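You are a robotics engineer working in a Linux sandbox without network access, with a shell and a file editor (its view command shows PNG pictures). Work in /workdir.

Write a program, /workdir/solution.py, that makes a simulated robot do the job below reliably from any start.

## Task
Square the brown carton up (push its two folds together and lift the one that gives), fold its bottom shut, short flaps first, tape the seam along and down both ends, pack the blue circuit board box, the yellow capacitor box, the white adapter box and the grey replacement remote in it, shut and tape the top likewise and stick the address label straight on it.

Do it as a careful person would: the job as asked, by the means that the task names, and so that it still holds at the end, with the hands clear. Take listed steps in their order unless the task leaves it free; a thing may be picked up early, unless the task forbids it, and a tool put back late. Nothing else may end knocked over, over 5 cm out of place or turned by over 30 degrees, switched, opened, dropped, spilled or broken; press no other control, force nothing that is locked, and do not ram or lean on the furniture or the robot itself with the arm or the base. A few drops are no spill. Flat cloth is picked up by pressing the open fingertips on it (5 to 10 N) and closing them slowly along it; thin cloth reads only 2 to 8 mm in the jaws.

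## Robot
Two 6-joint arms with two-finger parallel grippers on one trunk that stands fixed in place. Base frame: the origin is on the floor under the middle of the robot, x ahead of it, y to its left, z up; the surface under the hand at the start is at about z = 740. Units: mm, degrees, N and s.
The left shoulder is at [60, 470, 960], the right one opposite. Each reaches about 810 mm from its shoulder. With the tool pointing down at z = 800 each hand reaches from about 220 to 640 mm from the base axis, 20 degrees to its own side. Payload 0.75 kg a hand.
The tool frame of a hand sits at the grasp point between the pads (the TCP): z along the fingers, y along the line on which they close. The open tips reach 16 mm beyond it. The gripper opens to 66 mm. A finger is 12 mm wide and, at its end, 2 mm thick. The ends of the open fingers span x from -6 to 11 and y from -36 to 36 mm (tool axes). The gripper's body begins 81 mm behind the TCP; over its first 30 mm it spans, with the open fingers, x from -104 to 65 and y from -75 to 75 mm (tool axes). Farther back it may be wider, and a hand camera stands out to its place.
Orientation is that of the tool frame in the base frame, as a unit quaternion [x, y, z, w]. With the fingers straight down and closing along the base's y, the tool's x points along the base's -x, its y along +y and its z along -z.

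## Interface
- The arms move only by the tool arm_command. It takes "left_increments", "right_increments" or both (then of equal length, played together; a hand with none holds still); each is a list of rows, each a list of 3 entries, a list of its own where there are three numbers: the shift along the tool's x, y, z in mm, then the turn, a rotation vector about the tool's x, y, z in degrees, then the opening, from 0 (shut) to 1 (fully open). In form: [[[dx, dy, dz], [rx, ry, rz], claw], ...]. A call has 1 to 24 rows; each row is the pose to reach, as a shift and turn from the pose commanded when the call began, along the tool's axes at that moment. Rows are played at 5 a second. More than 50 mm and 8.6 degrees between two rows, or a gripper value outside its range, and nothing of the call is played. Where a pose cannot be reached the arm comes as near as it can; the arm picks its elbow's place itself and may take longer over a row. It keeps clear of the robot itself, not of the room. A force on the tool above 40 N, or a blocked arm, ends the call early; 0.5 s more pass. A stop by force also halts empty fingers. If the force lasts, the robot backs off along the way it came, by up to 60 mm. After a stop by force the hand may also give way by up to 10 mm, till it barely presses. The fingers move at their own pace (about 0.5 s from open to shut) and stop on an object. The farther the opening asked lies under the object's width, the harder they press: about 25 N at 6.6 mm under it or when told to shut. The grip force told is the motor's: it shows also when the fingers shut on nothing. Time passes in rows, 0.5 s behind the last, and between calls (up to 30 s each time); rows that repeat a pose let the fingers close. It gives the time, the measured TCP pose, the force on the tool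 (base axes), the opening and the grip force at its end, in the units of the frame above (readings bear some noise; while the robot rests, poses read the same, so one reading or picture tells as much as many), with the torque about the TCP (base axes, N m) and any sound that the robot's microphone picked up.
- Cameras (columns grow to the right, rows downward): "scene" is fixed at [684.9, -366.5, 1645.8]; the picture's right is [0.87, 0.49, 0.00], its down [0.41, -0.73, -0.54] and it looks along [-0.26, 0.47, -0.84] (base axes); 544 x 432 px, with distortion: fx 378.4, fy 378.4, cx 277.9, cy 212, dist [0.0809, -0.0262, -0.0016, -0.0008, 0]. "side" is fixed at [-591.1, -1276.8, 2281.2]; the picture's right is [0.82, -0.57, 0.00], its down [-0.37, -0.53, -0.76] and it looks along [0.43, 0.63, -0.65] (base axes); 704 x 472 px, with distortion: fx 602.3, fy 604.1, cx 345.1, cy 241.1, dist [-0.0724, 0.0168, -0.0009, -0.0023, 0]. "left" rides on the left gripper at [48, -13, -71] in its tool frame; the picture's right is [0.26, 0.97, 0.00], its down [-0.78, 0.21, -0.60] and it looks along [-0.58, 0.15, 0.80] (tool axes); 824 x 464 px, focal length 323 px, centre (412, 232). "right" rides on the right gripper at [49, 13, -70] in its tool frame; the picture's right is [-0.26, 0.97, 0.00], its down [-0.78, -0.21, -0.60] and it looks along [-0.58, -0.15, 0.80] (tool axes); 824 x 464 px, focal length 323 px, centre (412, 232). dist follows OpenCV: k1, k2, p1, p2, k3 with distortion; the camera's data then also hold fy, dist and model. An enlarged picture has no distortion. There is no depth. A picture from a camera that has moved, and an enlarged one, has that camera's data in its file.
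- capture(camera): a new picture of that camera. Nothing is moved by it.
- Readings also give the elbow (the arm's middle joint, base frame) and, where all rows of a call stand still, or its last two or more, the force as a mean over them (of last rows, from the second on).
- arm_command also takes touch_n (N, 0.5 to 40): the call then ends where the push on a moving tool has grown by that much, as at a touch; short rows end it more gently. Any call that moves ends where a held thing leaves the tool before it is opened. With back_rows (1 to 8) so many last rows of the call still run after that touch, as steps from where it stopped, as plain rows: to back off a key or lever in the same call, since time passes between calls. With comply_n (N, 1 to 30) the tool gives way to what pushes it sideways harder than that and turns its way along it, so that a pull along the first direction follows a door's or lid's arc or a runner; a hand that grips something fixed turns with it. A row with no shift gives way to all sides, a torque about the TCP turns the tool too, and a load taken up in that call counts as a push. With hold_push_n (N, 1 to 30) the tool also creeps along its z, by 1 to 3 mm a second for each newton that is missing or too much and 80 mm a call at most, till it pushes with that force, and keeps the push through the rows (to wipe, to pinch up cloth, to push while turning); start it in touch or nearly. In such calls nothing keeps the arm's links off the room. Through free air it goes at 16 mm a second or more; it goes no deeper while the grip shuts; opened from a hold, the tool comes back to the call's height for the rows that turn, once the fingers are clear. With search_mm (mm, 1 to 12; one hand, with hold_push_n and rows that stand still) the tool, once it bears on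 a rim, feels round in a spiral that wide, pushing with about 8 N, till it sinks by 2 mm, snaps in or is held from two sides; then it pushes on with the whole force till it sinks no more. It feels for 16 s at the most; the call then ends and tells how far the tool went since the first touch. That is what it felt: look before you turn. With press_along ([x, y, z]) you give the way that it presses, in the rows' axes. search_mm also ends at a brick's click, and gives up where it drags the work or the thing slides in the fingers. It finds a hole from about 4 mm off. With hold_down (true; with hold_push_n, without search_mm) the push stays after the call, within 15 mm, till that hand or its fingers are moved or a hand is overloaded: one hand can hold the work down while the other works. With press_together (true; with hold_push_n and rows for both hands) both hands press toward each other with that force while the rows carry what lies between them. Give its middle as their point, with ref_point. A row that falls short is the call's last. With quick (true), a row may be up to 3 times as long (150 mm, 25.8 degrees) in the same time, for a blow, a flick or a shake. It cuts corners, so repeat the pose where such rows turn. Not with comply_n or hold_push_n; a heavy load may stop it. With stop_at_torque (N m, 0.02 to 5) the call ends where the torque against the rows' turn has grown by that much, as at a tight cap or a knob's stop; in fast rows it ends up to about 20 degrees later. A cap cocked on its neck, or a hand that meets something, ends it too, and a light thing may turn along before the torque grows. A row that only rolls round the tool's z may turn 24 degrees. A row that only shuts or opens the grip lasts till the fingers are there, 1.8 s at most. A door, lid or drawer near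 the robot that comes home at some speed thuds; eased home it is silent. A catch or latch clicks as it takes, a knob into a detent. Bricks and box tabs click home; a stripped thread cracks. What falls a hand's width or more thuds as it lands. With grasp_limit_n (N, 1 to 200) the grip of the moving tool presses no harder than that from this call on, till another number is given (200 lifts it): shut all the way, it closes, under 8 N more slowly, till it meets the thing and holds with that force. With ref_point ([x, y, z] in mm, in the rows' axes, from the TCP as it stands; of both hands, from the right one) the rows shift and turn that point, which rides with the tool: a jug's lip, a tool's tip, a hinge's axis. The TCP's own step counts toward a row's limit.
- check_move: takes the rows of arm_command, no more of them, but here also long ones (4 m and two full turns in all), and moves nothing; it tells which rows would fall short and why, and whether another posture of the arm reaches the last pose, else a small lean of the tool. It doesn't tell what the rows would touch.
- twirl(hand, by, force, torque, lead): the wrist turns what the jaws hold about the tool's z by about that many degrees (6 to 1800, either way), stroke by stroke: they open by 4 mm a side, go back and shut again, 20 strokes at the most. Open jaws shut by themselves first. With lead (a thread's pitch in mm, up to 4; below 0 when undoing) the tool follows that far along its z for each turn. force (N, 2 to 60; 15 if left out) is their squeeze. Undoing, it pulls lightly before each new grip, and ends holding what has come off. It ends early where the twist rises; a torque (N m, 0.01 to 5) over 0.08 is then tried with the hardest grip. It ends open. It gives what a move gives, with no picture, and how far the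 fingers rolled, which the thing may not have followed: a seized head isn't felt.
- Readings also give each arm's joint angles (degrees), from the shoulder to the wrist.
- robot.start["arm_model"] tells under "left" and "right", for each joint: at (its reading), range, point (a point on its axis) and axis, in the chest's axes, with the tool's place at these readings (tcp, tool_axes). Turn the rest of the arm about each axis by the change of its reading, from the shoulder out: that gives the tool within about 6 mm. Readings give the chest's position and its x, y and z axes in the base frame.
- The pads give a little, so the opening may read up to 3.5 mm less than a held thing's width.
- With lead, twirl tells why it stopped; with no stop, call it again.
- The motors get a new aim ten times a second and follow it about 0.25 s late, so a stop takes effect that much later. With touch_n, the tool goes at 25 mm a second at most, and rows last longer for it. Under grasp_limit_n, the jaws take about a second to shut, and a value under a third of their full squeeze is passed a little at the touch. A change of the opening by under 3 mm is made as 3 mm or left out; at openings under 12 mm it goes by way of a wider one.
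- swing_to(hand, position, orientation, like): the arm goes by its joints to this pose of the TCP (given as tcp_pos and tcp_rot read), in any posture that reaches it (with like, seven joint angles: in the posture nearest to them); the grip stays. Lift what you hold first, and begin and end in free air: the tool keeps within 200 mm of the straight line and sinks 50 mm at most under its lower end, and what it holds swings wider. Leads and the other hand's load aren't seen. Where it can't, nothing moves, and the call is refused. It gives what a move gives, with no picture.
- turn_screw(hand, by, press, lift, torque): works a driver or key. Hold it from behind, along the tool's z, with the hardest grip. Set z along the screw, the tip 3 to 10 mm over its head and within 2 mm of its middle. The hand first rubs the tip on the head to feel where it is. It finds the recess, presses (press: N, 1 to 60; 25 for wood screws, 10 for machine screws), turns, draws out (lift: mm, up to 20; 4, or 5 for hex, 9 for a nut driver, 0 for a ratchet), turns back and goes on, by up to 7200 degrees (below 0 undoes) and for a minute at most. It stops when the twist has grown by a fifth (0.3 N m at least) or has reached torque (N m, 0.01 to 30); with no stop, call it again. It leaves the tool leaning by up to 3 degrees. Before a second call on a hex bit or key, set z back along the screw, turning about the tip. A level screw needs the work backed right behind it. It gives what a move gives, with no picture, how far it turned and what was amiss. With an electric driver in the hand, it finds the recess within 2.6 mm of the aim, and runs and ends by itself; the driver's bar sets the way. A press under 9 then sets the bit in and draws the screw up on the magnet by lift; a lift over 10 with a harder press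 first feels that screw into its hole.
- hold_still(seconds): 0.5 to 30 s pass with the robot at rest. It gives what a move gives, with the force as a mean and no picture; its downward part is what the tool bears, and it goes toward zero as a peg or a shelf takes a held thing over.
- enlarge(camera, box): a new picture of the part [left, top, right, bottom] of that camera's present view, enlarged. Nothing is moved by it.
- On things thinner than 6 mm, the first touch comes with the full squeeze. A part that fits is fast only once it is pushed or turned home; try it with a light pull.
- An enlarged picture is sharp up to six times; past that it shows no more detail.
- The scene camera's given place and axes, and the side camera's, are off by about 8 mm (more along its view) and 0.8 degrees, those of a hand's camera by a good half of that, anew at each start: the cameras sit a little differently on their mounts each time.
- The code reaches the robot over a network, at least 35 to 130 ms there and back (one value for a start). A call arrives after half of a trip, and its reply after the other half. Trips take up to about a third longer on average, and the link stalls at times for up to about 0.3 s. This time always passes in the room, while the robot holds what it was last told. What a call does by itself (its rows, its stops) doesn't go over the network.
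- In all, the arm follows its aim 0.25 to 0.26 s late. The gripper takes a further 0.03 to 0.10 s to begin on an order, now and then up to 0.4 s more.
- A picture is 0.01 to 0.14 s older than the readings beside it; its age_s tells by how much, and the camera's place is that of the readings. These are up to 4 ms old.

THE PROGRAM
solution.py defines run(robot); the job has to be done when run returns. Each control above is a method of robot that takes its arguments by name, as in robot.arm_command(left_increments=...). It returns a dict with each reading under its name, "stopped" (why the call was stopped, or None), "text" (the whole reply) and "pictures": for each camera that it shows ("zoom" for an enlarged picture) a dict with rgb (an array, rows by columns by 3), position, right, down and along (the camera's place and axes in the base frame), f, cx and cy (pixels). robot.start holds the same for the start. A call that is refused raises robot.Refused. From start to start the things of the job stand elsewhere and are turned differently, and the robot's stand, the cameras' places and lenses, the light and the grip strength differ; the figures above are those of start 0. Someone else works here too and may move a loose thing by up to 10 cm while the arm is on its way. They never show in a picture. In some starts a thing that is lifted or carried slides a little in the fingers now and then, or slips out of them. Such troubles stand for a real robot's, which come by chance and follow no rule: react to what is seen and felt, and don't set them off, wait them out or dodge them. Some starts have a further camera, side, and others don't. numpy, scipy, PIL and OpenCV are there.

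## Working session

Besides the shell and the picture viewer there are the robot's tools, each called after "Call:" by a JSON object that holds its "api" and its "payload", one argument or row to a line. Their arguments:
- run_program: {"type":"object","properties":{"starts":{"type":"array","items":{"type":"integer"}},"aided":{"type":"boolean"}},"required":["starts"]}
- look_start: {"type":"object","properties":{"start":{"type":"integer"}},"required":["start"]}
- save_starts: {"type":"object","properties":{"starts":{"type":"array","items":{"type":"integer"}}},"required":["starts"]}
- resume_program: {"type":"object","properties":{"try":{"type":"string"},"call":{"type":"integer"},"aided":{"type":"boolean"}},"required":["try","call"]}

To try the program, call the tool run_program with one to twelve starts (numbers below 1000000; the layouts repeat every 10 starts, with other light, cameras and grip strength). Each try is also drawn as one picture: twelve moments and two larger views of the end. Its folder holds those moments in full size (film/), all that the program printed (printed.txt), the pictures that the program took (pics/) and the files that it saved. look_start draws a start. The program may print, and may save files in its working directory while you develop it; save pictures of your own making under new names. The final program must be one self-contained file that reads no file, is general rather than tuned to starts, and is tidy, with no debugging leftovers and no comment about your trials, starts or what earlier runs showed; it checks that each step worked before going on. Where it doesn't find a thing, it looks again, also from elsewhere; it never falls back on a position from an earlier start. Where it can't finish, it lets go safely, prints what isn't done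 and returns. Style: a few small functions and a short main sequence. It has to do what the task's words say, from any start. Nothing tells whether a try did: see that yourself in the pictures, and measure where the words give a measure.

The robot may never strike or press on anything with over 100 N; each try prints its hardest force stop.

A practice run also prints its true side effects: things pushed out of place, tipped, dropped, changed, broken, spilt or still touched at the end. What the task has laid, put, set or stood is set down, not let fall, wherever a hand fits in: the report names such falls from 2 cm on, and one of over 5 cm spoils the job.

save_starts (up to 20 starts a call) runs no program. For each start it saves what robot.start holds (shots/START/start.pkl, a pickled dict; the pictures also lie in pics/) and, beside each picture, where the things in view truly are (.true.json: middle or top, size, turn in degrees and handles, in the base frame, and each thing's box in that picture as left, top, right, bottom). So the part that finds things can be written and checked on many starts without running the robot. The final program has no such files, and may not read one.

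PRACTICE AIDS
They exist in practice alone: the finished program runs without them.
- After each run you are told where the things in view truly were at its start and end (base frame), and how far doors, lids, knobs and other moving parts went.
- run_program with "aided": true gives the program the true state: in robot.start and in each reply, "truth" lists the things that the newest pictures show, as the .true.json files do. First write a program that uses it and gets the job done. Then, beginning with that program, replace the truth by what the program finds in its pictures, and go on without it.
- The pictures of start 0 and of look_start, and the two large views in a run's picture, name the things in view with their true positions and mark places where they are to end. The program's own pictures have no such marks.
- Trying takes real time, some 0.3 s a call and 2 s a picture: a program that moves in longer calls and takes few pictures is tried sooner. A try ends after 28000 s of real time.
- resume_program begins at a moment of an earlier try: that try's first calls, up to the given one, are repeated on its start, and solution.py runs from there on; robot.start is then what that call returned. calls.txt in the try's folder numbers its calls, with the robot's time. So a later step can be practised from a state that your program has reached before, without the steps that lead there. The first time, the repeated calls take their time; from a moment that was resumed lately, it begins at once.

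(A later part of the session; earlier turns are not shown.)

```bash
cd /workdir/dev; cat lib.py | sed -n 1,167p | cut -c1-260 | grep -n "def \|^[A-Z]" | head -70; echo; cat steps.py
```

```text
5:A = lambda *v: np.array(v if len(v) > 1 else v[0], float)
6:def unit(v):
8:def rot(axis, deg): return Rot.from_rotvec(unit(axis) * np.radians(deg)).as_matrix()
9:X, Y, Z = np.eye(3)
10:def frame(z, x=None, y=None):
17:DOWN = frame(-Z, x=-X)
18:def rv(R): return np.degrees(Rot.from_matrix(R).as_rotvec())
19:def mat(v): return Rot.from_rotvec(np.radians(v)).as_matrix()
20:SH = {'left': A(60, 470, 960), 'right': A(60, -470, 960)}
21:LO = A(-175, -104, 2, -175, -105, -175); HI = A(175, 70, 178, 175, 126, 175)
22:UP = np.hypot(60, 300); OFF = np.degrees(np.arctan2(60, 300))
23:def fk(h, q):
29:def ik(h, p, R):
45:def margin(q): return min((q - LO).min(), (HI - q).min())
46:RESUME = None
47:def near(h, p, R, q0):
50:def slack(h, q):
53:def within(h, p, R, reach=565):
57:    def __init__(s, h, r):
59:    def sync(s, r):
62:    def order(s, p, R, claw, F):
69:def W(p=None, R=None, claw=None, F=None): return (p, R, claw, F)
71:    def __init__(s, robot):
79:    def note(s, r):
81:    def keep(s): s.log.append(dict(t=s.last['time_s'], state=pickle.dumps({**{h: a.__dict__ for h, a in s.arm.items()}, 'mem': s.mem}), r={k: v for k, v in s.last.items() if k not in ('pictures', 'text', 'truth')}))
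82:    def pose(s, h): return A(s.last[h + '_tcp_pos']), Rot.from_quat(s.last[h + '_tcp_rot']).as_matrix()
83:    def q(s, h): return A(s.last[h + '_joint angles'])[[0, 1, 3, 4, 5, 6]]
84:    def move(s, left=None, right=None, step=30, turn=6, **kw):
115:    def go(s, h, *ways, **kw): return s.move(**{h: ways}, **kw)
116:    def settle(s, *hs, tol=2.0, n=2):
123:    def swing(s, h, p, R, flip=0):
127:    def travel(s, h, p, R, claw=None, high=1030):
131:    def snap(s, name, cam='scene', box=None):
136:    def zoom(s, name, P, r=60, cam='scene'):
140:    def done(s): pickle.dump(s.log, open('log.pkl', 'wb'))
141:    def st(s, tag, cams=('scene',), save=True):
149:    def br(s, tag, *hs):
151:def tilt(d, deg, flip=False):
155:def look_pose(h, target, along, dist, xhint):
161:def jac(h, q):
167:KQ = A(2.7, 4.6, 4.0, 1.3, 4.0, 0.25)

def fake(b, name, **kw):
    if type(b.r).__name__ == 'Fake':
        for t in b.r.r['truth']:
            if t['name'] == name: t.update(kw)
GRIP_R = rot(Y, -54) @ rot(Z, 180) @ DOWN; GRIP_P = A(-195, 31, -4)
def gun_at(O, G, F=None, Rg=GRIP_R): return W(O + G @ GRIP_P, G @ Rg, None, F)
def GG(az, be): return rot(Z, az - 90) @ np.column_stack([-Z, X, -Y]) @ rot(Z, be)
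def gun(b, tag):
    b.truth = {}
    for c in ('left', 'right', 'scene'): b.note(b.r.capture(camera=c))
    t = b.truth.get('red tape gun'); p, R = b.pose('right')
    if t: print(tag, t['centre'], t['yaw'], t['tilt'], t['foot_top_z'], 'tool c', R.T @ (A(t['centre']) - p), 'F', A(b.last['right_force']), 'w', b.last['right_width'], [v for n, v in b.truth.items() if 'tape' in n and 'gun' not in n])
def take_gun(b, O, yaw):
    p, R = gun_at(O, rot(Z, yaw))[:2]
    b.swing('right', p - R[:, 2] * 60 + Z * 80, R); b.go('right', W(p - R[:, 2] * 10 + Z * 50, claw=0.8), W(p), step=15); b.go('right', W(claw=0)); b.R.load = Z * 5
PARK = A(165, -135, 862); PARK_YAW = 25
def park_gun(b):
    b.st('s', ('scene', 'right'), False); t = b.truth['red tape gun']
    G = rot(Z, t['yaw']); O = A(t['centre']) - G @ A(-141.5, 50.5, 0); b.mem['gun'] = (O, t['yaw'])
    take_gun(b, O, t['yaw'])
    b.go('right', gun_at(O + Z * 30, G), step=8); b.go('right', gun_at(O + Z * 160, G), step=20); gun(b, 'lift')
    G = rot(Z, PARK_YAW); b.go('right', gun_at(PARK + Z * 60, G), step=25); gun(b, 'over')
    b.R.load = Z * 0; b.go('right', gun_at(PARK - Z * 2, G, -Z * 3), step=6); gun(b, 'down')
    b.go('right', W(claw=0.8)); b.go('right', W(b.R.p + Z * 100), step=20); gun(b, 'parked')
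    b.swing('right', A(330, -230, 950), tilt(Y, 6))
def carton(b):
    b.st('c', ('scene', 'left', 'right'), False); t = b.truth['brown carton']; c = A(t['centre']); c[2] = 740
    return c, rot(Z, t['yaw'] + 180) @ X
def drag(b):
    c, u = carton(b); R = tilt(-u, 10)
    b.swing('left', c + Z * 130, R); b.go('left', W(c + Z * 40, claw=1)); b.go('left', W(c + Z * 24, F=-Z * 12), step=8)
    b.go('left', W(A(445, 130, 764), tilt(-Y, 10), F=-Z * 12), step=15, turn=3); b.go('left', W(A(445, 130, 770)), W(A(445, 240, 880)))
    fake(b, 'brown carton', centre=[445, 130, 742], yaw=-90)
TIP = A(-6, 0, 16)
def open_carton(b):
    c, u = carton(b)
    def lp(t, back, F): R = tilt(-u, t); return W(c + u * (110 + back) + Z * 12 * np.sin(np.radians(t)) - R @ TIP, R, 0.8, F)
    def rp(t, at, F): R = tilt(u, t); return W(at - R @ TIP, R, 0.8, F)
    f = c - u * 260 + Z * 1; up = lambda w, z: W(w[0] + Z * z, w[1], w[2])
    l, r = lp(15, 10, -Z * 4), rp(6, f - u * 10, -Z * 4)
    b.move([up(l, 60), up(l, 15)], [up(r, 60), up(r, 15)]); b.move([l], [r], step=6); b.br('dn')
    b.move([lp(15, 0, -u * 20 - Z * 3)], [rp(6, f, u * 20 - Z * 2)], step=4); b.br('push')
    b.go('right', rp(6, f + Z * 45 + u * 5, u * 20), step=5); b.br('lift'); b.st('lift', ('scene', 'right'), False)
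    L, R = [], []
    for a in range(21, 88, 3):
        P = np.interp(a, (20, 45), (12, 4)); r = np.radians(a); at = c - u * 110 + 150 * (-u * np.cos(r) + Z * np.sin(r)) - Z * 10 + Z * 3
        L.append(lp(np.interp(a, (20, 75), (15, 38)), 0, -u * P - Z * 3)); R.append(rp(6 + 0.45 * (a - 18), at, u * P))
    b.move(L, R); b.br('up'); b.st('up', ('scene', 'right'), False)
    b.move([W(L[-1][0], L[-1][1], 0.8, -Z * 2)], [W(w[0], w[1]) for w in R[::-1][:-4]])
    b.move([W(b.L.p + u * 15 + Z * 10), W(b.L.p + u * 30 + Z * 150)], [W(b.R.p - u * 40), W(b.R.p - u * 90 + Z * 120)]); b.st('rel', ('scene', 'right'))
def stand_up(b):
    fake(b, 'brown carton left wall', now=38)
    c, u = carton(b); v = np.cross(u, Z); a = np.radians(b.truth['brown carton left wall']['now']); h = 150 * np.sin(a)
    g = c - u * 150 * np.cos(a) + u * 55 - v * 95 + Z * (h + 3)
    def hand(u, pitch): v = np.cross(u, Z); return frame(v * np.cos(np.radians(pitch)) - Z * np.sin(np.radians(pitch)), x=u)
    R = hand(u, 20); b.swing('left', g - v * 70 + Z * 100, R); b.go('left', W(g - v * 60 + Z * 22, claw=1), W(g + Z * 5), step=15); b.go('left', W(claw=0)); b.br('pinch', 'left'); b.st('pinch', ('scene', 'left'))
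    u1 = rot(Z, 75) @ X; v1 = np.cross(u1, Z); g1 = A(370, 110, 740) + u1 * (55 - 75 * np.cos(a)) + v1 * h / 2; ways = []
    for th in range(10, 91, 10):
        k = th / 90; r = np.radians(th); p = g + (g1 - g) * k; p[2] = 740 + 224 * np.sin(r) + h * np.cos(r) + 8
        ways.append(W(p, hand(unit(u + (u1 - u) * k), 20 + th * 70 / 90)))
    b.go('left', *ways); b.st('hang'); b.go('left', W(g1 + Z * 220), step=4); b.st('set'); b.go('left', W(claw=0.8)); b.go('left', W(g1 + Z * 300)); b.st('stood', ('scene', 'left')); print(b.truth['brown carton'], b.truth['brown carton left wall'])
def standing(b, tag='c', save=False):
    """centre, u (right->left), w (front->back), angle of the standing carton"""
    b.st(tag, ('scene', 'left', 'right'), save); t = b.truth['brown carton']; u = rot(Z, t['yaw'] + 180) @ X
    a = next((180 - v['now'] if 'back' in n else v['now']) for n, v in b.truth.items() if n.endswith('wall')); n = np.cross(u, Z) * np.sign(t['centre'][2] - 830)
    w = -u * np.cos(np.radians(a)) + n * np.sin(np.radians(a)); c = A(t['centre']) + w * 75; c[2] = 0
    return c, u, w, a
def diag(a): return np.sqrt(220**2 + 150**2 + 2 * 220 * 150 * np.cos(np.radians(a)))
def squeeze(b, to=143):
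    fake(b, 'brown carton', centre=[342, 179, 866], yaw=-103); fake(b, 'brown carton left wall', now=31); fake(b, 'brown carton back wall', now=149); fake(b, 'brown carton right wall', now=31)
    c, u, w, a0 = standing(b); d = unit(220 * u - 150 * w); H = 18
    def ends(c, d, a, back=0):
        r = diag(a) / 2 - H / np.tan(np.radians(a / 2)) + 16 + back
        return [W(c + d * s * r + Z * 872, tilt(-d * s, 75), 2 * H / 66) for s in (1, -1)]
    l, r = ends(c, d, a0, 80); b.go('left', W(b.L.p + A(0, 200, 0)))
    b.swing('left', l[0] + Z * 60, l[1]); b.swing('right', r[0] + Z * 30, r[1]); b.move([W(l[0], l[1], 1)], [W(r[0], r[1], 1)])
    l, r = ends(c, d, a0, 15); b.move([W(l[0], l[1], 0.9)], [W(r[0], r[1], 0.9)], step=15); b.st('in')
    c1 = A(440, 50, 0)
    for lo, hi in ((a0, 60), (60, 90), (90, 120), (120, to)):
        L, R = zip(*[ends(c + (c1 - c) * np.clip((a - a0) / (90 - a0), 0, 1), d, a) for a in np.linspace(lo, hi, 9)[1:]])
        b.move(L, R); b.br(f'a{hi}'); b.st(f'a{hi}')
    L, R = zip(*[ends(c1, d, a) for a in np.linspace(to, 80, 12)[1:]], ends(c1, d, 80, 50)); b.move(L, R); print(standing(b, 'sq', True))
    b.r.hold_still(seconds=20); print(standing(b, 'sq2'))
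def wall(b, tag, save=False):
    b.st(tag, ('scene', 'left', 'right'), save)
    return next((180 - v['now'] if 'back' in n else v['now']) for n, v in b.truth.items() if n.endswith('wall'))
def vblock(c, u, a, F=None, back=0, dz=0):
    r = np.radians(a); p = np.radians(55); g = 66; D = np.interp(a, (55, 80), (22, 37)); e = max(r, p)
    z = u * np.cos(p) - Z * np.sin(p); up = u * np.sin(p) + Z * np.cos(p)
    f = c - u * 112 + Z * 2 + 150 * (-u * np.cos(r) + Z * np.sin(r))
    tipA = f + D * (u * np.cos(e) - Z * np.sin(e))
    return W(tipA + up * g / 2 - z * 16 + (Z * 0.8 - u * 0.6) * back + Z * dz, frame(z, y=up), g / 66, F)
def lying(b, tag):
    a = wall(b, tag); t = b.truth['brown carton inside']; u = rot(Z, t['yaw'] + 180) @ X
    if 'brown carton' in b.truth: c = A(b.truth['brown carton']['centre'])
    else: c = A(t['top']) + np.cross(u, Z) * 45
    c[2] = 740; return c, u, a
def hz(az): return rot(Z, az) @ X
def azim(u): return np.degrees(np.arctan2(u[1], u[0]))
def lying(b, tag):
    a = wall(b, tag); T = b.truth
    if 'brown carton' in T: c = A(T['brown carton']['centre']); u = hz(T['brown carton']['yaw'] + 180)
    else:
        l, r = T['brown carton left wall'], T['brown carton right wall']; u = unit((A(l['centre']) - A(r['centre'])) * [1, 1, 0]); c = A(l['pivot']) - u * 111 + u * 150 * np.cos(np.radians(a))
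    c[2] = 740; return c, u, a
def stand_up(b, c1, az1):
    fake(b, 'brown carton', centre=[453, 75, 742], yaw=-87); fake(b, 'brown carton left wall', now=90); fake(b, 'brown carton back wall', now=90); fake(b, 'brown carton right wall', now=90)
    c, u, a = lying(b, 'ly'); az = azim(u); g = A(78 - 3 + 3 * np.sin(np.radians(a)), 55 - 150 * np.cos(np.radians(a)), 98); Rg = frame(-Z * np.cos(np.radians(35)) - Y * np.sin(np.radians(35)), x=Y)
    def at(th, up=0, back=0):
        k = th / 90; Rc = rot(Z, az + (az1 - az) * k - 90) @ rot(Y, th - 90); p = c + (c1 - c) * k
        p[2] = 740 + 75 * np.cos(np.radians(th)) + 127 * np.sin(np.radians(th)) + up
        return W(p + Rc @ (g - Rg[:, 2] * back), Rc @ Rg)
    p, R = at(0, 30, 90)[:2]; b.go('left', W(b.L.p + A(-40, 60, 40))); b.swing('left', p, R); b.go('left', W(at(0, 0, 70)[0], claw=1), at(0), step=15); b.go('left', W(claw=0)); b.br('pinch', 'left'); b.st('pinch')
    b.go('left', *[at(th, 8) for th in range(10, 91, 10)]); b.st('hang'); b.go('left', at(90, -2), step=4); b.st('set', save=False); b.go('left', W(claw=0.8)); b.go('left', at(90, 20, 80)); b.st('stood')
def upright(b, tag, save=False):
    """centre, u, n (u turned right) of the standing carton"""
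    a = wall(b, tag, save); T = b.truth
    if 'brown carton' in T: t = T['brown carton']; u = hz(t['yaw'] + 180); f = A(t['centre'])
    else:
        t = T['brown carton back wall']; l = T['brown carton left wall']; u = None
    ws = [A(v['centre']) for n, v in T.items() if n.endswith(' wall') and ('left' in n or 'right' in n)]
    if len(ws) == 2: c = (ws[0] + ws[1]) / 2; u = unit((ws[0] - ws[1]) * [1, 1, 0])
    else: c = (f + A(T['brown carton back wall']['centre'])) / 2
    if u[1] - u[0] < 0: u = -u
    c[2] = 0; return c, u, np.cross(u, Z)
def poke(P, d, t, claw=0, F=None):
    R = tilt(d, t); return W(P - R @ A(0, 0, 16), R, claw, F)
def on_flap(c, d, half, rim, phi, rho, side=0):
    """point on the outer face of the flap whose wall faces d"""
    r = np.radians(phi); e = Z * np.cos(r) - d * np.sin(r); out = d * np.cos(r) + Z * np.sin(r)
    return c + d * half + Z * rim + e * rho + out * 6 + side
def wait(b, s):
    for _ in range(int(s // 30)): b.r.hold_still(seconds=30)
def short_flaps(b, rim=917, to=135, hold=90):
    c, u, n = upright(b, 'up'); az = azim(u)
    def both(phi, out=0, up=0, F=None):
        rho = np.interp(phi, (30, 80), (55, 47)); t = np.interp(phi, (40, 90), (30, 22))
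        return ([poke(on_flap(c, u, 110, rim, phi, rho, -n * 25 * np.clip(phi / 60, 0, 1)) + u * out + Z * up, hz(az + 125), t, 0, F)],
                [poke(on_flap(c, -u, 110, rim, phi, rho, n * 32) - u * out + Z * up, hz(az - 75), np.interp(phi, (40, 80), (30, 19)), 0, F)])
    b.move(*both(40, 0, 25))
    L, R = zip(*[both(p, F=-Z * 8) for p in np.linspace(45, to + 5, 9)]); b.move([w[0] for w in L], [w[0] for w in R]); b.br('p'); b.st('p', ('scene', 'left', 'right'))
    wait(b, hold); b.st('h', ('scene', 'left', 'right'), False)
    b.move(*both(100, 0, 10)); b.move([W(b.L.p + A(0, 20, 80)), W(b.L.p + A(0, 90, 120))], [W(b.R.p + A(-20, -20, 70), tilt(hz(80), 30)), W(b.R.p + A(-60, -100, 130), tilt(hz(80), 30))])
def long_flaps(b, rim=921, hold=60):
    c, u, n = upright(b, 'rel'); az = azim(u)
    def longs(phi, rho=55, out=0, up=0, F=None):
        return ([poke(on_flap(c, n, 75, rim, phi, rho, u * 25) + n * out + Z * up, hz(-75), 38, 0, F)], [poke(on_flap(c, -n, 75, rim, phi, rho, u * 25) - n * out + Z * up, n, 45, 0, F)])
    b.move(*longs(0, 55, 25, 80)); b.move(*longs(0, 55, 25))
    for lo, hi in ((0, 40), (45, 90)):
        L, R = zip(*[longs(p, np.interp(p, (40, 80), (55, 45)), F=-Z * 12 * np.sin(np.radians(p))) for p in np.linspace(lo, hi, 8)]); b.move([w[0] for w in L], [w[0] for w in R]); b.br(f'l{hi}'); b.st(f'l{hi}', ('scene', 'left', 'right'))
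    wait(b, hold); b.move(*longs(60, 50, 0, 10)); b.move(*longs(30, 55, 50, 60))
def straddle(b, rim=925, at=75):
    c, u, n = upright(b, 'rel', True); P = c + u * at + Z * rim
    b.go('left', poke(P + Z * 70, -u, 40, 0.7)); b.go('left', poke(P + Z * 35, -u, 40, 0.7), poke(P + Z * 3, -u, 40, 0.7, -Z * 20), step=6); b.br('straddle', 'left'); b.st('straddle', ('scene', 'left'))

def gun_true(b):
    b.truth = {}
    for c in ('left', 'right', 'scene'): b.note(b.r.capture(camera=c))
    return b.truth['red tape gun']
def fetch_gun(b):
    fake(b, 'red tape gun', centre=[15, -158, 862], yaw=21)
    b.go('right', W(b.R.p + A(-40, -90, 60))); t = dict(centre=[15, -158, 862], yaw=21); G = rot(Z, t['yaw']); O = A(t['centre']) - G @ A(-141.5, 50.5, 0)
    take_gun(b, O, t['yaw']); b.go('right', gun_at(O + Z * 30, G), step=8); b.go('right', gun_at(O + Z * 120, G), step=20); gun(b, 'lift')
    p0 = b.R.p; p1 = A(330, -330, 1080)
    b.go('right', *[W(p0 + (p1 - p0) * k + Z * 60 * np.sin(k * np.pi), rot(Z, t['yaw'] + (-115 - t['yaw']) * k) @ rot(Y, 54 * min(1, 2 * k)) @ GRIP_R) for k in np.linspace(0, 1, 11)[1:]])
def gun_pose(b, G0):
    from scipy.optimize import least_squares
    t = gun_true(b); c = A(t['centre']); h = A(t['handles'][0]) - c
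    def res(v):
        G = mat(v) @ G0; x = G[:, 0]; e = hz(t['yaw'])
        return [*(G @ A(-93.6, -17.5, 0) - h), 2 * (np.degrees(np.arccos(G[2, 2])) - t['tilt']), (x[0] * e[1] - x[1] * e[0]) * 200, 0.3 * (v @ G0[:, 0])]
    G = mat(least_squares(res, np.zeros(3)).x) @ G0
    return c - G @ A(-141.5, 50.5, 0), G
def regrip(b, G0):
    if type(b.r).__name__ == 'Fake': b.mem.setdefault('grip', (rot(Y, -9) @ GRIP_R, GRIP_P)); return
    O, G = gun_pose(b, G0); p, R = b.pose('right'); b.mem['grip'] = (G.T @ R, G.T @ (p - O)); print('grip', rv(G.T @ R @ GRIP_R.T), G.T @ (p - O))
def gat(b, O, G, F=None): Rg, pg = b.mem['grip']; return W(O + G @ pg, G @ Rg, None, F)
def shower(b, c, u, n):
    def show(tag, P, G, cam='scene', r=45):
        if type(b.r).__name__ == 'Fake': return
        O, Gt = gun_pose(b, G); print(tag, 'roller', A((O - c) @ u, (O - c) @ n, O[2]), 'rot', A(u, n, Z) @ rv(Gt @ G.T), 'F', A(u, n, Z) @ A(b.last['right_force'])); b.st(tag, save=False)
        if P is not None: b.zoom(tag, P, r, cam)
    return show
def put_gun(b):
    G0 = GG(65, 35); regrip(b, G0); b.R.point = np.zeros(3); p0, R0 = b.R.p, b.R.R
    Rh = rot(Z, -115) @ rot(Y, 54) @ GRIP_R; p1 = A(330, -330, 1080); G = rot(Z, 21); p2 = (PARK + G @ GRIP_P) + Z * 120
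    b.go('right', W(p1, Rh), *[W(p2 + (p1 - p2) * k + Z * 60 * np.sin(k * np.pi), rot(Z, 21 - 136 * k) @ rot(Y, 54 * min(1, 2 * k)) @ GRIP_R) for k in np.linspace(1, 0, 11)[1:]])
    regrip(b, G); b.go('right', gat(b, PARK + Z * 40, G)); b.R.load = Z * 0; b.go('right', gat(b, PARK - Z * 2, G, -Z * 3), step=6); gun(b, 'down')
    b.go('right', W(claw=0.8)); b.go('right', W(b.R.p + Z * 100), step=20); gun(b, 'parked')
def clamp(c, az, roll, pitch, gap=0, F=0, off=0):
    """both hands on the long walls; roll 0 = mount side down"""
    u = hz(az); n = np.cross(u, Z); out = []
    for s in (1, -1):
        z = -s * n; R = rot(n, roll + (20 if s < 0 else 0)) @ frame(z, x=Z) @ rot(Y, -pitch * np.sign(np.cos(np.radians(roll))))
        out.append(W(c + n * s * (78 + gap) - R[:, 2] * 16, R, 1, z * F))
    return out
def both(b, *ways, **kw): return b.move([w[0] for w in ways], [w[1] for w in ways], **kw)
def box(b, tag, save=False):
    """centre, u, n of the carton standing any way up"""
    b.st(tag, ('scene', 'left', 'right'), save); T = {k: A(v['centre']) for k, v in b.truth.items() if 'centre' in v}; N = 'brown carton'
    if N + ' left wall' in T and N + ' right wall' in T: l, r = T[N + ' left wall'], T[N + ' right wall']; u = unit((l - r) * [1, 1, 0])
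    else: l, r = T[N], T[N + ' back wall']; u = hz(b.truth[N]['yaw'])
    if u[1] - u[0] < 0: u = -u
    return (l + r) / 2 * [1, 1, 0], u, np.cross(u, Z)
def splay(b, c, d, half, rim, hands, to=100):
    """d: outward direction of the left hand's flap"""
    def at(phi, up=0, F=0):
        r = np.radians(phi); out = []
        for s, (dd, t, xa) in zip((1, -1), hands):
            e = Z * np.cos(r) + s * d * np.sin(r); m = s * d * np.cos(r) - Z * np.sin(r)
            R = frame(tilt(dd, t)[:, 2], x=hz(xa)); out.append(W(c + s * d * half + Z * (rim + up) + e * 52 - m * np.interp(phi, (0, 60), (16, 5)) - R[:, 2] * 16, R, 0, m * F))
        return out
    l, r = at(-8, 50); b.travel('left', *l[:3]); b.travel('right', *r[:3]); both(b, at(-8), step=15)
    both(b, *[at(p, 0, 6 * min(1, p / 50)) for p in np.linspace(0, to, 11)], step=12); b.br('splay'); b.st('splay', ('scene', 'left', 'right'), False)
    both(b, at(70, 5), at(45, 15), at(45, 90))
def thing(b, name):
    b.st('t', ('scene', 'left', 'right'), False); return b.truth[name]
def pack(b, h, name, P, xdir, lean=None, floor=748, depth=15):
    t = thing(b, name); L, w, H = t['size']; p = A(t['centre']); p[2] = 740 + H - depth + 16
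    R = min((frame(-Z, x=hz(t['yaw'] + k)) for k in (0, 180)), key=lambda R: abs(ik(h, p, R)[0][5]))
    b.travel(h, p + Z * 70, R, 1); b.go(h, W(p), step=15); b.go(h, W(claw=0)); b.go(h, W(p + Z * 60), step=15); b.br('got', h)
    R = frame(-Z, x=xdir); dz = 0
    if lean is not None: R = mat(lean) @ R; r = np.radians(np.linalg.norm(lean)); dz = w / 2 * np.sin(r) + (H - depth) * (np.cos(r) - 1)
    q = P + Z * (floor + H - depth + dz) - R[:, 2] * 16
    top = q - R[:, 2] * 50 + Z * 100; b.travel(h, top, R, high=1000); b.go(h, W(q - R[:, 2] * 50), W(q - R[:, 2] * 20), step=20); b.go(h, W(q - Z * 2), step=5); b.br('down', h); print(thing(b, name)); b.snap(name.split()[0], h)
    b.go(h, W(claw=(w + 7) / 66)); b.go(h, W(q - R[:, 2] * 50), W(top), step=15); print(thing(b, name))
def carry(b, c1, az1):
    c, u, n = box(b, 'c'); az = azim(u); H = Z * 800
    l, r = clamp(c + H, az, -180, 15, 70); b.travel('left', l[0] + Z * 30, l[1], 1); b.travel('right', r[0] + Z * 30, r[1], 1)
    both(b, clamp(c + H, az, -180, 15, 50), clamp(c + H, az, -180, 15, 12)); both(b, clamp(c + H, az, -180, 15, 0, 10), step=4); b.br('sq')
    both(b, clamp(c1 + H, az1, -180, 15, 0, 10), step=8, turn=3); both(b, clamp(c1 + H, az1, -180, 15, 15), step=5); both(b, clamp(c1 + H + Z * 20, az1, -180, 15, 80))
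    fake(b, 'brown carton left wall', centre=c1 - hz(az1) * 112); fake(b, 'brown carton right wall', centre=c1 + hz(az1) * 112)
    b.travel('right', A(330, -330, 1000), DOWN); b.travel('left', A(330, 330, 1000), DOWN)
    c, u, n = box(b, 'c', True); print(c, azim(u)); return c, u, n
def tape(b, c, u, top, show):
    n = np.cross(u, Z); az = azim(n); P = lambda s, z: c + u * s + Z * (top + z); g = lambda s, z, be, F=None: gat(b, P(s, z), GG(az, be), F)
    regrip(b, GG(az, 5)); b.go('right', gat(b, P(-145, 40) - n * 80, GG(az, 10))); b.go('right', g(-150, -30, 10), step=20); regrip(b, GG(az, 10)); Rg, pg = b.mem['grip']; b.R.point = -Rg.T @ pg
    b.go('right', g(-140, -60, 10), step=10); show('near', GG(az, 10))
    b.go('right', g(-124, -60, 10, u * 10), W(), W(), step=3); show('press', GG(az, 10))
    b.go('right', g(-124, -25, 13, u * 10), g(-124, -2, 25, u * 10), step=4, turn=2); show('top', GG(az, 25))
    b.go('right', g(-121, 7, 25, u * 6 - Z * 6), g(-112, 12, 28, -Z * 10), g(-42, 12, 28, -Z * 15), step=4); show('along', GG(az, 28), 1); regrip(b, GG(az, 28))
    b.go('left', W(b.L.p + Z * 30), W(b.L.p + Z * 70 + n * 120))
    b.go('right', g(25, 12, 35, -Z * 15 + u * 3), step=5); show('mid', GG(az, 35))
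    Q = P(-30, 3) + n * 48; d = hz(270)
    b.go('left', poke(Q + Z * 30 + n * 30, d, 45), poke(Q + Z * 15, d, 45)); b.go('left', poke(Q, d, 45, 0, -Z * 15), step=5); b.br('hold', 'left')
    b.go('right', g(105, 12, 55, -Z * 10 + u * 3), step=5, turn=2); show('edge', GG(az, 55)); regrip(b, GG(az, 55))
    b.go('right', g(118, 14, 62, -Z * 3 + u * 3), g(132, 10, 62, u * 3), g(132, -6, 62), step=4); show('past', GG(az, 62))
    b.go('right', g(124, -6, 62, -u * 10), step=3); b.go('right', g(124, -58, 62, -u * 10), step=4); show('down', GG(az, 62))
    b.go('right', g(124, -8, 62, -u * 10), step=4); b.go('right', g(135, -8, 62), g(135, -52, 62), step=4); show('down', GG(az, 62))
    for be in (40, 30, 24, 18, 12): b.go('right', g(135, -56, be, -u * 3), step=4, turn=3); show(f'b{be}', GG(az, be))
    b.go('right', g(145, -50, 12), step=4); b.go('right', gat(b, P(200, -10) - n * 170, GG(az, 35)))
def lhand(P, d, pitch, claw=None, F=None):
    z = d * np.cos(np.radians(pitch)) - Z * np.sin(np.radians(pitch)); return W(P - z * 16, frame(z, x=np.cross(Z, d)), claw, F)
```

```bash
cd /workdir/dev; for f in e8 e10 e11 e12 e13; do echo "## $f"; cat $f.py; done
```

```text
## e8
def wall(b, tag, save=False):
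    b.st(tag, ('scene', 'left', 'right'), save)
    return next((180 - v['now'] if 'back' in n else v['now']) for n, v in b.truth.items() if n.endswith('wall'))
def overfold(b, to=146):
    fake(b, 'brown carton', centre=[453, 143, 742], yaw=-89)
    c0, u = carton(b); D = 33; c1 = A(440, 0, 740)
    cc = lambda a: c0 + (c1 - c0) * np.clip((a - 30) / 45, 0, 1)
    def lp(a, t, back, F): R = tilt(-u, t); return W(cc(a) + u * (110 + back) + Z * 12 * np.sin(np.radians(t)) - R @ TIP, R, 0.8, F)
    def vb(a, F=None, back=0, c=None):
        r = np.radians(a); p = np.radians(55); g = 66; D = np.interp(a, (55, 80), (22, 37)); e = max(r, p)
        z = u * np.cos(p) - Z * np.sin(p); up = u * np.sin(p) + Z * np.cos(p)
        f = (cc(a) if c is None else c) - u * 112 + Z * 2 + 150 * (-u * np.cos(r) + Z * np.sin(r))
        tipA = f + D * (u * np.cos(e) - Z * np.sin(e))
        return W(tipA + up * g / 2 - z * 16 + (Z * 0.8 - u * 0.6) * back, frame(z, y=up), g / 66, F)
    l = lp(30, 30, 12, None); r = vb(30, back=70)
    b.go('right', W(b.R.p + Z * 30)); b.swing('right', r[0] + Z * 30, r[1]); b.move([W(l[0] + Z * 30, l[1], 0.8)], [r])
    b.move([lp(30, 30, 8, -Z * 3), lp(30, 30, 1, -Z * 3)], [W(vb(30)[0] - u * 20, r[1], 1), vb(30)], step=8); b.st('in')
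    aa = np.arange(32.5, 81, 2.5)
    b.move([lp(a, np.interp(a, (30, 70), (30, 40)), 1, -Z * 2) for a in aa], [vb(a, -Z * np.interp(a, (70, 80), (0, 10))) for a in aa]); b.br('80'); b.st('80')
    b.go('left', W(b.L.p + u * 20 + Z * 5), W(b.L.p + u * 150 + Z * 120)); b.st('free', save=False)
    for lo, hi in ((85, 115), (118, to)):
        b.go('right', *[vb(a, -Z * np.interp(a, (100, 120), (10, 0))) for a in np.linspace(lo, hi, 7)]); b.br(f'a{hi}', 'right'); b.st(f'a{hi}')
    b.go('right', *[vb(a, c=c1) for a in np.arange(to - 5, 74, -5)], vb(75, back=40)); print('rest', wall(b, 'rest'))
    b.go('right', W(b.R.p + Z * 60 - u * 40)); b.r.hold_still(seconds=20); print('later', wall(b, 'later', True))
def main(b):
    overfold(b)
## e10
def main(b):
    c, u = A(417, -45, 0), hz(158); n = np.cross(u, Z); az = 158; rim = 842
    b.move([W(b.L.p + Z * 100), W(b.L.p + A(0, 100, 130))], [W(b.R.p + Z * 70), W(b.R.p + A(-80, -120, 110))])
    def wedge(z, claw): return poke(c + n * 5 + Z * (rim + z) - n * z * 0.3, n, 25, claw)
    def long(s, phi, out=0, up=0, F=None):
        rho = np.interp(phi, (-45, 40, 80), (58, 55, 45))
        return poke(on_flap(c, n * s, 75, rim + 4, phi, rho, u * 0) + n * s * out + Z * up, hz(az + 115) if s > 0 else hz(az - 55), np.interp(phi, (-45, 30, 90), (55, 50, 45)), 0, F)
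    b.travel('left', *long(1, -45, 35, 30)[:3]); b.travel('right', *wedge(60, 0.6)[:3]); b.go('right', wedge(12, 0.6), step=10); b.go('right', W(claw=1)); b.br('in'); b.st('in')
    b.go('right', wedge(-20, 1), step=4); b.br('down'); b.st('down', ('scene', 'right'))
    b.go('left', long(1, -45, 25), *[long(1, p) for p in np.linspace(-45, 50, 10)], step=10); b.br('l50'); b.st('l50', ('scene', 'right'))
    b.go('right', W(claw=0.3)); b.go('right', wedge(90, 0.3), step=15); b.st('out')
    b.go('left', *[long(1, p, F=-Z * 12) for p in (60, 70, 80, 90)], step=10); b.st('l90', save=False)
    b.go('right', W(b.R.p - n * 120 + Z * 30, claw=0), long(-1, -45, 35, 50), long(-1, -45, 25))
    b.go('right', *[long(-1, p, F=-Z * 12 * max(0, np.sin(np.radians(p)))) for p in np.linspace(-45, 90, 14)], step=10); b.br('both'); b.st('both', ('scene', 'left', 'right'))
    b.r.hold_still(seconds=30); both(b, (long(1, 60, 0, 10), long(-1, 60, 0, 10)), (long(1, 30, 50, 60), long(-1, 30, 50, 60))); b.st('rel', ('scene', 'left', 'right'))
## e11
def main(b):
    c, u = A(423, -42, 0), hz(159); n = np.cross(u, Z); top = 848
    def show(tag, G, pic=False):
        if type(b.r).__name__ == 'Fake': return
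        O, Gt = gun_pose(b, G); t = b.truth.get('brown carton', {})
        print(tag, A((O - c) @ u, (O - c) @ n, O[2] - top), 'rot', A(u, n, Z) @ rv(Gt @ G.T), 'F', (A(u, n, Z) @ A(b.last['right_force'])).round(), t.get('centre'), t.get('yaw'))
        if pic: b.zoom(tag, c + Z * 830, 60)
    P = c + u * 75 + Z * (top + 5)
    b.go('left', poke(P + Z * 90, -u, 40, 0.7)); b.go('left', poke(P + Z * 50, -u, 40, 0.7), poke(P + Z * 3, -u, 40, 0.7, -Z * 20), step=6); b.st('straddle')
    b.go('right', W(b.R.p + Z * 100)); t = dict(centre=[17, -147, 862], yaw=19); G = rot(Z, t['yaw']); O = A(t['centre']) - G @ A(-141.5, 50.5, 0)
    p, R = gun_at(O, G)[:2]; b.travel('right', p - R[:, 2] * 10 + Z * 90, R, 0.8, high=1000); b.go('right', W(p - R[:, 2] * 10 + Z * 50), W(p), step=15); b.go('right', W(claw=0)); b.R.load = Z * 5
    b.go('right', gun_at(O + Z * 30, G), step=8); b.go('right', gun_at(O + Z * 120, G), step=20)
    p0 = b.R.p; p1 = A(330, -330, 1080)
    b.go('right', *[W(p0 + (p1 - p0) * k + Z * 60 * np.sin(k * np.pi), rot(Z, t['yaw'] + (-115 - t['yaw']) * k) @ rot(Y, 54 * min(1, 2 * k)) @ GRIP_R) for k in np.linspace(0, 1, 11)[1:]])
    tape(b, c, u, top, show); b.zoom('taped', c + Z * 830, 60); b.zoom('taped', c + Z * 830, 40, 'side')
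    b.R.point = np.zeros(3); b.go('right', W(p1, rot(Z, -115) @ rot(Y, 54) @ GRIP_R))
    b.go('left', W(b.L.p + Z * 40)); Q = c + n * 45 + Z * (top + 2); d = -n
    b.go('left', poke(Q + Z * 25, d, 40, 1)); b.go('left', poke(Q, d, 40, 1, -Z * 10), step=5)
    b.go('left', poke(Q + A(-10, 170, 0), d, 30, 1, -Z * 10), step=10); b.st('dragged')
    b.go('left', W(b.L.p + Z * 60))
    b.travel('left', *look_pose('left', A(570, 485, 805), hz(40) - Z * 0.5, 220, Z), 1); b.snap('label', 'left'); b.zoom('label', A(600, 490, 805), 30)
## e12
def main(b):
    c, u = A(466, 100, 0), hz(28); n = np.cross(u, Z); top = 848
    p, R = b.pose('right'); print('drift', p - b.R.p)
    G = rot(Z, 0); O = A(466, -152, 769) - G @ A(-141.5, 50.5, 0); p1 = b.R.p; p2 = O + G @ GRIP_P + Z * 130
    b.go('right', *[W(p2 + (p1 - p2) * k + Z * 30 * np.sin(k * np.pi), rot(Z, -115 * k) @ rot(Y, 54 * min(1, 2 * k)) @ GRIP_R) for k in np.linspace(1, 0, 11)[1:]])
    regrip(b, G); b.go('right', gat(b, O + Z * 40, G)); b.R.load = Z * 0; b.go('right', gat(b, O - Z * 5, G, -Z * 3), step=6); gun(b, 'down')
    b.go('right', W(claw=0.8)); b.go('right', W(b.R.p + Z * 100), step=20); gun(b, 'home'); b.travel('right', A(330, -330, 1000), DOWN)
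    d = hz(17); E = A(614, 496, 815) - d * 57
    def hand(P, d, pitch, claw=None, F=None):
        z = d * np.cos(np.radians(pitch)) - Z * np.sin(np.radians(pitch)); return W(P - z * 16, frame(z, x=np.cross(d, Z) * SG), claw, F)
    def show(tag):
        b.st(tag, ('scene', 'left'), False); print(b.truth.get('address label')); b.zoom(tag, b.L.p + b.L.R[:, 2] * 50, 45); b.snap(tag, 'left')
    b.travel('left', *hand(E - d * 50 + Z * 25, d, 35)[:2], 0.6, high=950); b.go('left', hand(E + d * 14, d, 35), step=8); show('at')
    b.go('left', W(claw=0)); show('shut'); b.br('shut', 'left')
    b.go('left', hand(E - d * 20 + Z * 10, d, 30), step=5); show('pull')
    b.go('left', hand(E - d * 100 + Z * 60, d, 30), step=10); show('off'); b.go('left', hand(E - d * 120 + Z * 100, d, 10)); show('level')
SG = -1
## e13
def main(b):
    c, u = A(466, 99, 0), hz(27.5); n = np.cross(u, Z); top = 848
    b.zoom('leaflet', A(724, 163, 873), 75)
    def show(tag, pic=True):
        b.st(tag, ('scene', 'left'), False); t = b.truth.get('address label')
        if t: e = A(t['centre']) - c; print('  label', A(e @ u, e @ n, e[2]), t['yaw'], t['tilt'], t['foot_top_z'])
        if pic: b.zoom(tag, c + Z * 860, 55)
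    E = c - u * 52 - n * 25 + Z * top
    b.go('left', lhand(b.L.p + Z * 90, hz(17), 15), lhand(E + Z * 120, u, 15)); show('over')
    for z, p in ((50, 15), (30, 20), (15, 25), (5, 30)): b.go('left', lhand(E + Z * z, u, p), step=5); show(f'z{z}')
    Q = c - u * 0 - n * 25 + Z * (top + 2); d = hz(85)
    b.travel('right', *poke(Q + Z * 40, d, 55)[:3], high=950); b.go('right', poke(Q, d, 55, 0, -Z * 8), step=5); show('pressed')
    b.go('left', W(claw=0.2)); b.go('left', W(b.L.p - u * 30 + Z * 3), step=4); show('out'); b.go('left', W(b.L.p - u * 40 + Z * 80))
    b.go('right', poke(Q - u * 50, d, 55, 0, -Z * 8), step=5); b.go('right', W(b.R.p + Z * 40)); b.travel('right', A(330, -330, 1000), DOWN); show('done')
```

```bash
cd /workdir/runs; ls | tr '\n' ' '; for r in 026 027 030 046 047 048 049; do d=$(ls -d ${r}*|head -1); echo "## $d"; awk '/^def main/{p=1} p' $d/solution.py | grep -v "^RESUME" | head -24 | cut -c1-330; done
```

```text
002_start9 003_start9 004_start9 005_start9 006_start9 007_start8 008_start3 008_start8 009_start3 010_start3 011_start3 012_start3 013_start3 014_start3 015_start1 015_start2 015_start5 016_start3 017_start3 018_start3 019_start3 020_start3 021_start3 022_start3 023_start3 024_start3 025_start3 026_start3 027_start3 028_start3 029_start3 030_start3 031_start3 032_start3 033_start3 034_start3 035_start3 036_start3 037_start3 038_start3 039_start3 040_start3 041_start3 042_start3 043_start3 044_start3 045_start3 046_start3 047_start3 048_start3 049_start3 050_start3 051_start3 052_start3 053_start3 054_start3 054_start6 055_start12 055_start17 055_start4 ## 026_start3
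def main(b):
    overfold(b)

def run(robot):
    b = Bot(robot)
    try: main(b)
    except Exception:
        import traceback; print(traceback.format_exc()[-600:])
    b.done()
## 027_start3
def main(b):
    u = A(0, 1, 0)
    wall(b, 'a', True); print(b.truth['brown carton back wall'], b.truth.get('brown carton'))
    b.go('right', W(b.R.p + u * 25, F=-Z * 10), step=8); b.br('b'); wall(b, 'b', True)
    b.go('right', W(b.R.p - Z * 10, F=-Z * 10), step=5); b.br('c'); wall(b, 'c', True)
    b.go('left', W(b.L.p + u * 20 + Z * 5), W(b.L.p + u * 150 + Z * 120)); b.br('free'); wall(b, 'free', True)
    b.go('right', W(b.R.p + u * 70 - Z * 8, F=-Z * 10), step=10); b.br('d', 'right'); wall(b, 'd', True)
    b.go('right', W(b.R.p + u * 50 - Z * 30), step=10); b.br('e', 'right'); wall(b, 'e', True)

def run(robot):
    b = Bot(robot)
    try: main(b)
    except Exception:
        import traceback; print(traceback.format_exc()[-600:])
    b.done()
## 030_start3
def main(b):
    b.go('left', W(b.L.p + A(-30, 80, 80)))
    if type(b.r).__name__ != 'Fake':
        c, u, a = lying(b, 'x')
        b.r.hold_still(seconds=30); b.r.hold_still(seconds=30)
        b.go('right', *[vblock(c, u, k) for k in np.linspace(a, a - 60, 10)[1:]], vblock(c, u, a - 60, back=80))
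    b.go('right', W(A(400, -260, 1000)))
    stand_up(b, A(430, -50, 0), 150)
    fake(b, 'brown carton left wall', centre=A(430, -50, 866) + 110 * hz(150)); fake(b, 'brown carton right wall', centre=A(430, -50, 866) - 110 * hz(150))
    c, u, n = upright(b, 'up'); print(c, azim(u))
    def both(phi, rho=55, out=0, up=0):
        return ([poke(on_flap(c, u, 110, 917, phi, rho, n * 20) + u * out + Z * up, -u, 30)], [poke(on_flap(c, -u, 110, 917, phi, rho, n * 20) - u * out + Z * up, hz(azim(u) - 70), 35)])
    l, r = both(0, 55, 25, 50); b.move(l, r); b.move(*both(0, 55, 25))
    for lo, hi in ((0, 45), (45, 90), (90, 120), (120, 148)):
        L, R = zip(*[both(p, np.interp(p, (90, 148), (55, 45))) for p in np.linspace(lo, hi, 6)]); b.move([w[0] for w in L], [w[0] for w in R]); b.br(f'p{hi}'); b.st(f'p{hi}', ('scene', 'left', 'right'))
    b.move(*both(90, 45, 0, 20)); b.move(*both(90, 45, 30, 110)); upright(b, 'rel', True)

def run(robot):
    b = Bot(robot)
    try: main(b)
    except Exception:
        import traceback; print(traceback.format_exc()[-600:])
    b.done()
## 046_start3
def main(b):
    c, az = A(415, -51, 856), 156; c1, az1 = A(400, 0, 803), 165; S = -1
    l, r = clamp(c, az, 0, 15, 60); b.travel('left', l[0] + Z * 60, l[1]); b.travel('right', r[0] + Z * 60, r[1]); print(b.q('left'), b.q('right'))
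    both(b, clamp(c, az, 0, 15, 60), clamp(c, az, 0, 15, 12)); both(b, clamp(c, az, 0, 15, 0, 12), step=4); b.br('sq'); b.st('sq')
    def at(k): return clamp(c + (c1 - c) * [k, k, 0] + Z * 65, az + (az1 - az) * k, S * 180 * k, 15 * abs(1 - 2 * k), 0, 12)
    both(b, at(0), step=10); b.st('lift'); both(b, *[at(k) for k in np.linspace(0, .5, 7)[1:]]); b.br('half'); b.st('half'); both(b, *[at(k) for k in np.linspace(.5, 1, 7)[1:]]); b.br('over'); b.st('over'); print(b.q('left'), b.q('right'))
    both(b, clamp(c1 + Z * 20, az1, S * 180, 15, 0, 12), step=15); both(b, clamp(c1 - Z * 3, az1, S * 180, 15, 0, 12), step=4); b.br('set'); b.st('set')
    both(b, clamp(c1, az1, S * 180, 15, 15), step=5); both(b, clamp(c1 + Z * 20, az1, S * 180, 15, 70)); b.st('free')
FL = FR = 1

def run(robot):
    b = Bot(robot)
    try: main(b)
    except Exception:
        import traceback; print(traceback.format_exc()[-600:])
    b.done()
## 047_start3
def main(b):
    fake(b, 'brown carton left wall', centre=[524, -32, 793]); fake(b, 'brown carton right wall', centre=[305, 12, 793])
    p, R = b.R.sent; b.R.sent = (p + Z * 25, R)
    b.move([W(b.L.p + A(0, 40, 150))], [W(b.R.p + A(0, -40, 150))]); b.br('x')
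    c, u, n = box(b, 'c'); az = azim(u)
    splay(b, c, n, 75, 846, ((-n, 15, az + 70), (n, 15, az - 60))); b.st('long')
    c, u, n = box(b, 'c')
    splay(b, c, u, 110, 843, ((hz(az + 125), 15, az), (hz(az - 115), 33, az + 45)), 70); b.st('short')

def run(robot):
    b = Bot(robot)
    try: main(b)
    except Exception:
        import traceback; print(traceback.format_exc()[-600:])
    b.done()
## 048_start3
def main(b):
    fake(b, 'brown carton left wall', centre=[518, -33, 793]); fake(b, 'brown carton right wall', centre=[299, 11, 793])
    c, u, n = carry(b, A(400, 70, 0), 162)
    pack(b, 'left', 'blue circuit board box', c, n)
    pack(b, 'left', 'yellow capacitor box', c - u * 66, n, -n * 20)
    pack(b, 'left', 'white adapter box', c + u * 66, n, n * 20)
    c, u, n = carry(b, A(415, -45, 0), 155)
    pack(b, 'right', 'grey replacement remote', c, u, u * -8, 781, 13); b.travel('right', A(330, -330, 1000), DOWN); b.zoom('packed', c + Z * 800, 70)

def run(robot):
    b = Bot(robot)
    try: main(b)
    except Exception:
        import traceback; print(traceback.format_exc()[-600:])
    b.done()
## 049_start3
def main(b):
    c, u = A(417, -50, 0), hz(157); n = np.cross(u, Z); az = 157; rim = 842
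    pack(b, 'right', 'grey replacement remote', c, u, u * -8, 781, 13); b.travel('right', A(330, -330, 1000), DOWN); b.zoom('packed', c + Z * 800, 70)
    def at(phi, out=0, up=0, F=None):
        rho = np.interp(phi, (-30, 30, 80), (60, 55, 47)); t = np.interp(phi, (40, 90), (30, 22))
        return (poke(on_flap(c, u, 110, rim, phi, rho, -n * 25 * np.clip(phi / 60, 0, 1)) + u * out + Z * up, hz(az + np.interp(phi, (0, 60), (150, 125))), t, 0, F),
                poke(on_flap(c, -u, 110, rim, phi, rho, n * 32 * np.clip(phi / 60, 0, 1)) - u * out + Z * up, hz(az - 75), np.interp(phi, (40, 80), (30, 19)), 0, F))
    l, r = at(-30, 30, 50); b.travel('left', *l[:3]); b.travel('right', *r[:3]); both(b, at(-30, 30), step=15); b.st('a')
    both(b, *[at(p) for p in np.linspace(-30, 40, 8)], step=10); b.st('b')
    for hold in (0, 30, 60, 90):
        both(b, *[at(p, F=-Z * 8) for p in np.linspace(50, 130, 9)]); b.br('p'); b.st('p', ('scene', 'left', 'right'), hold == 0); wait(b, hold)
        both(b, at(100, 0, 5), at(70, 0, 10), at(45, 0, 15)); b.st(f'r{hold}', ('scene', 'left', 'right'), False)

def run(robot):
    b = Bot(robot)
    try: main(b)
    except Exception:
        import traceback; print(traceback.format_exc()[-600:])
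    b.done()
```

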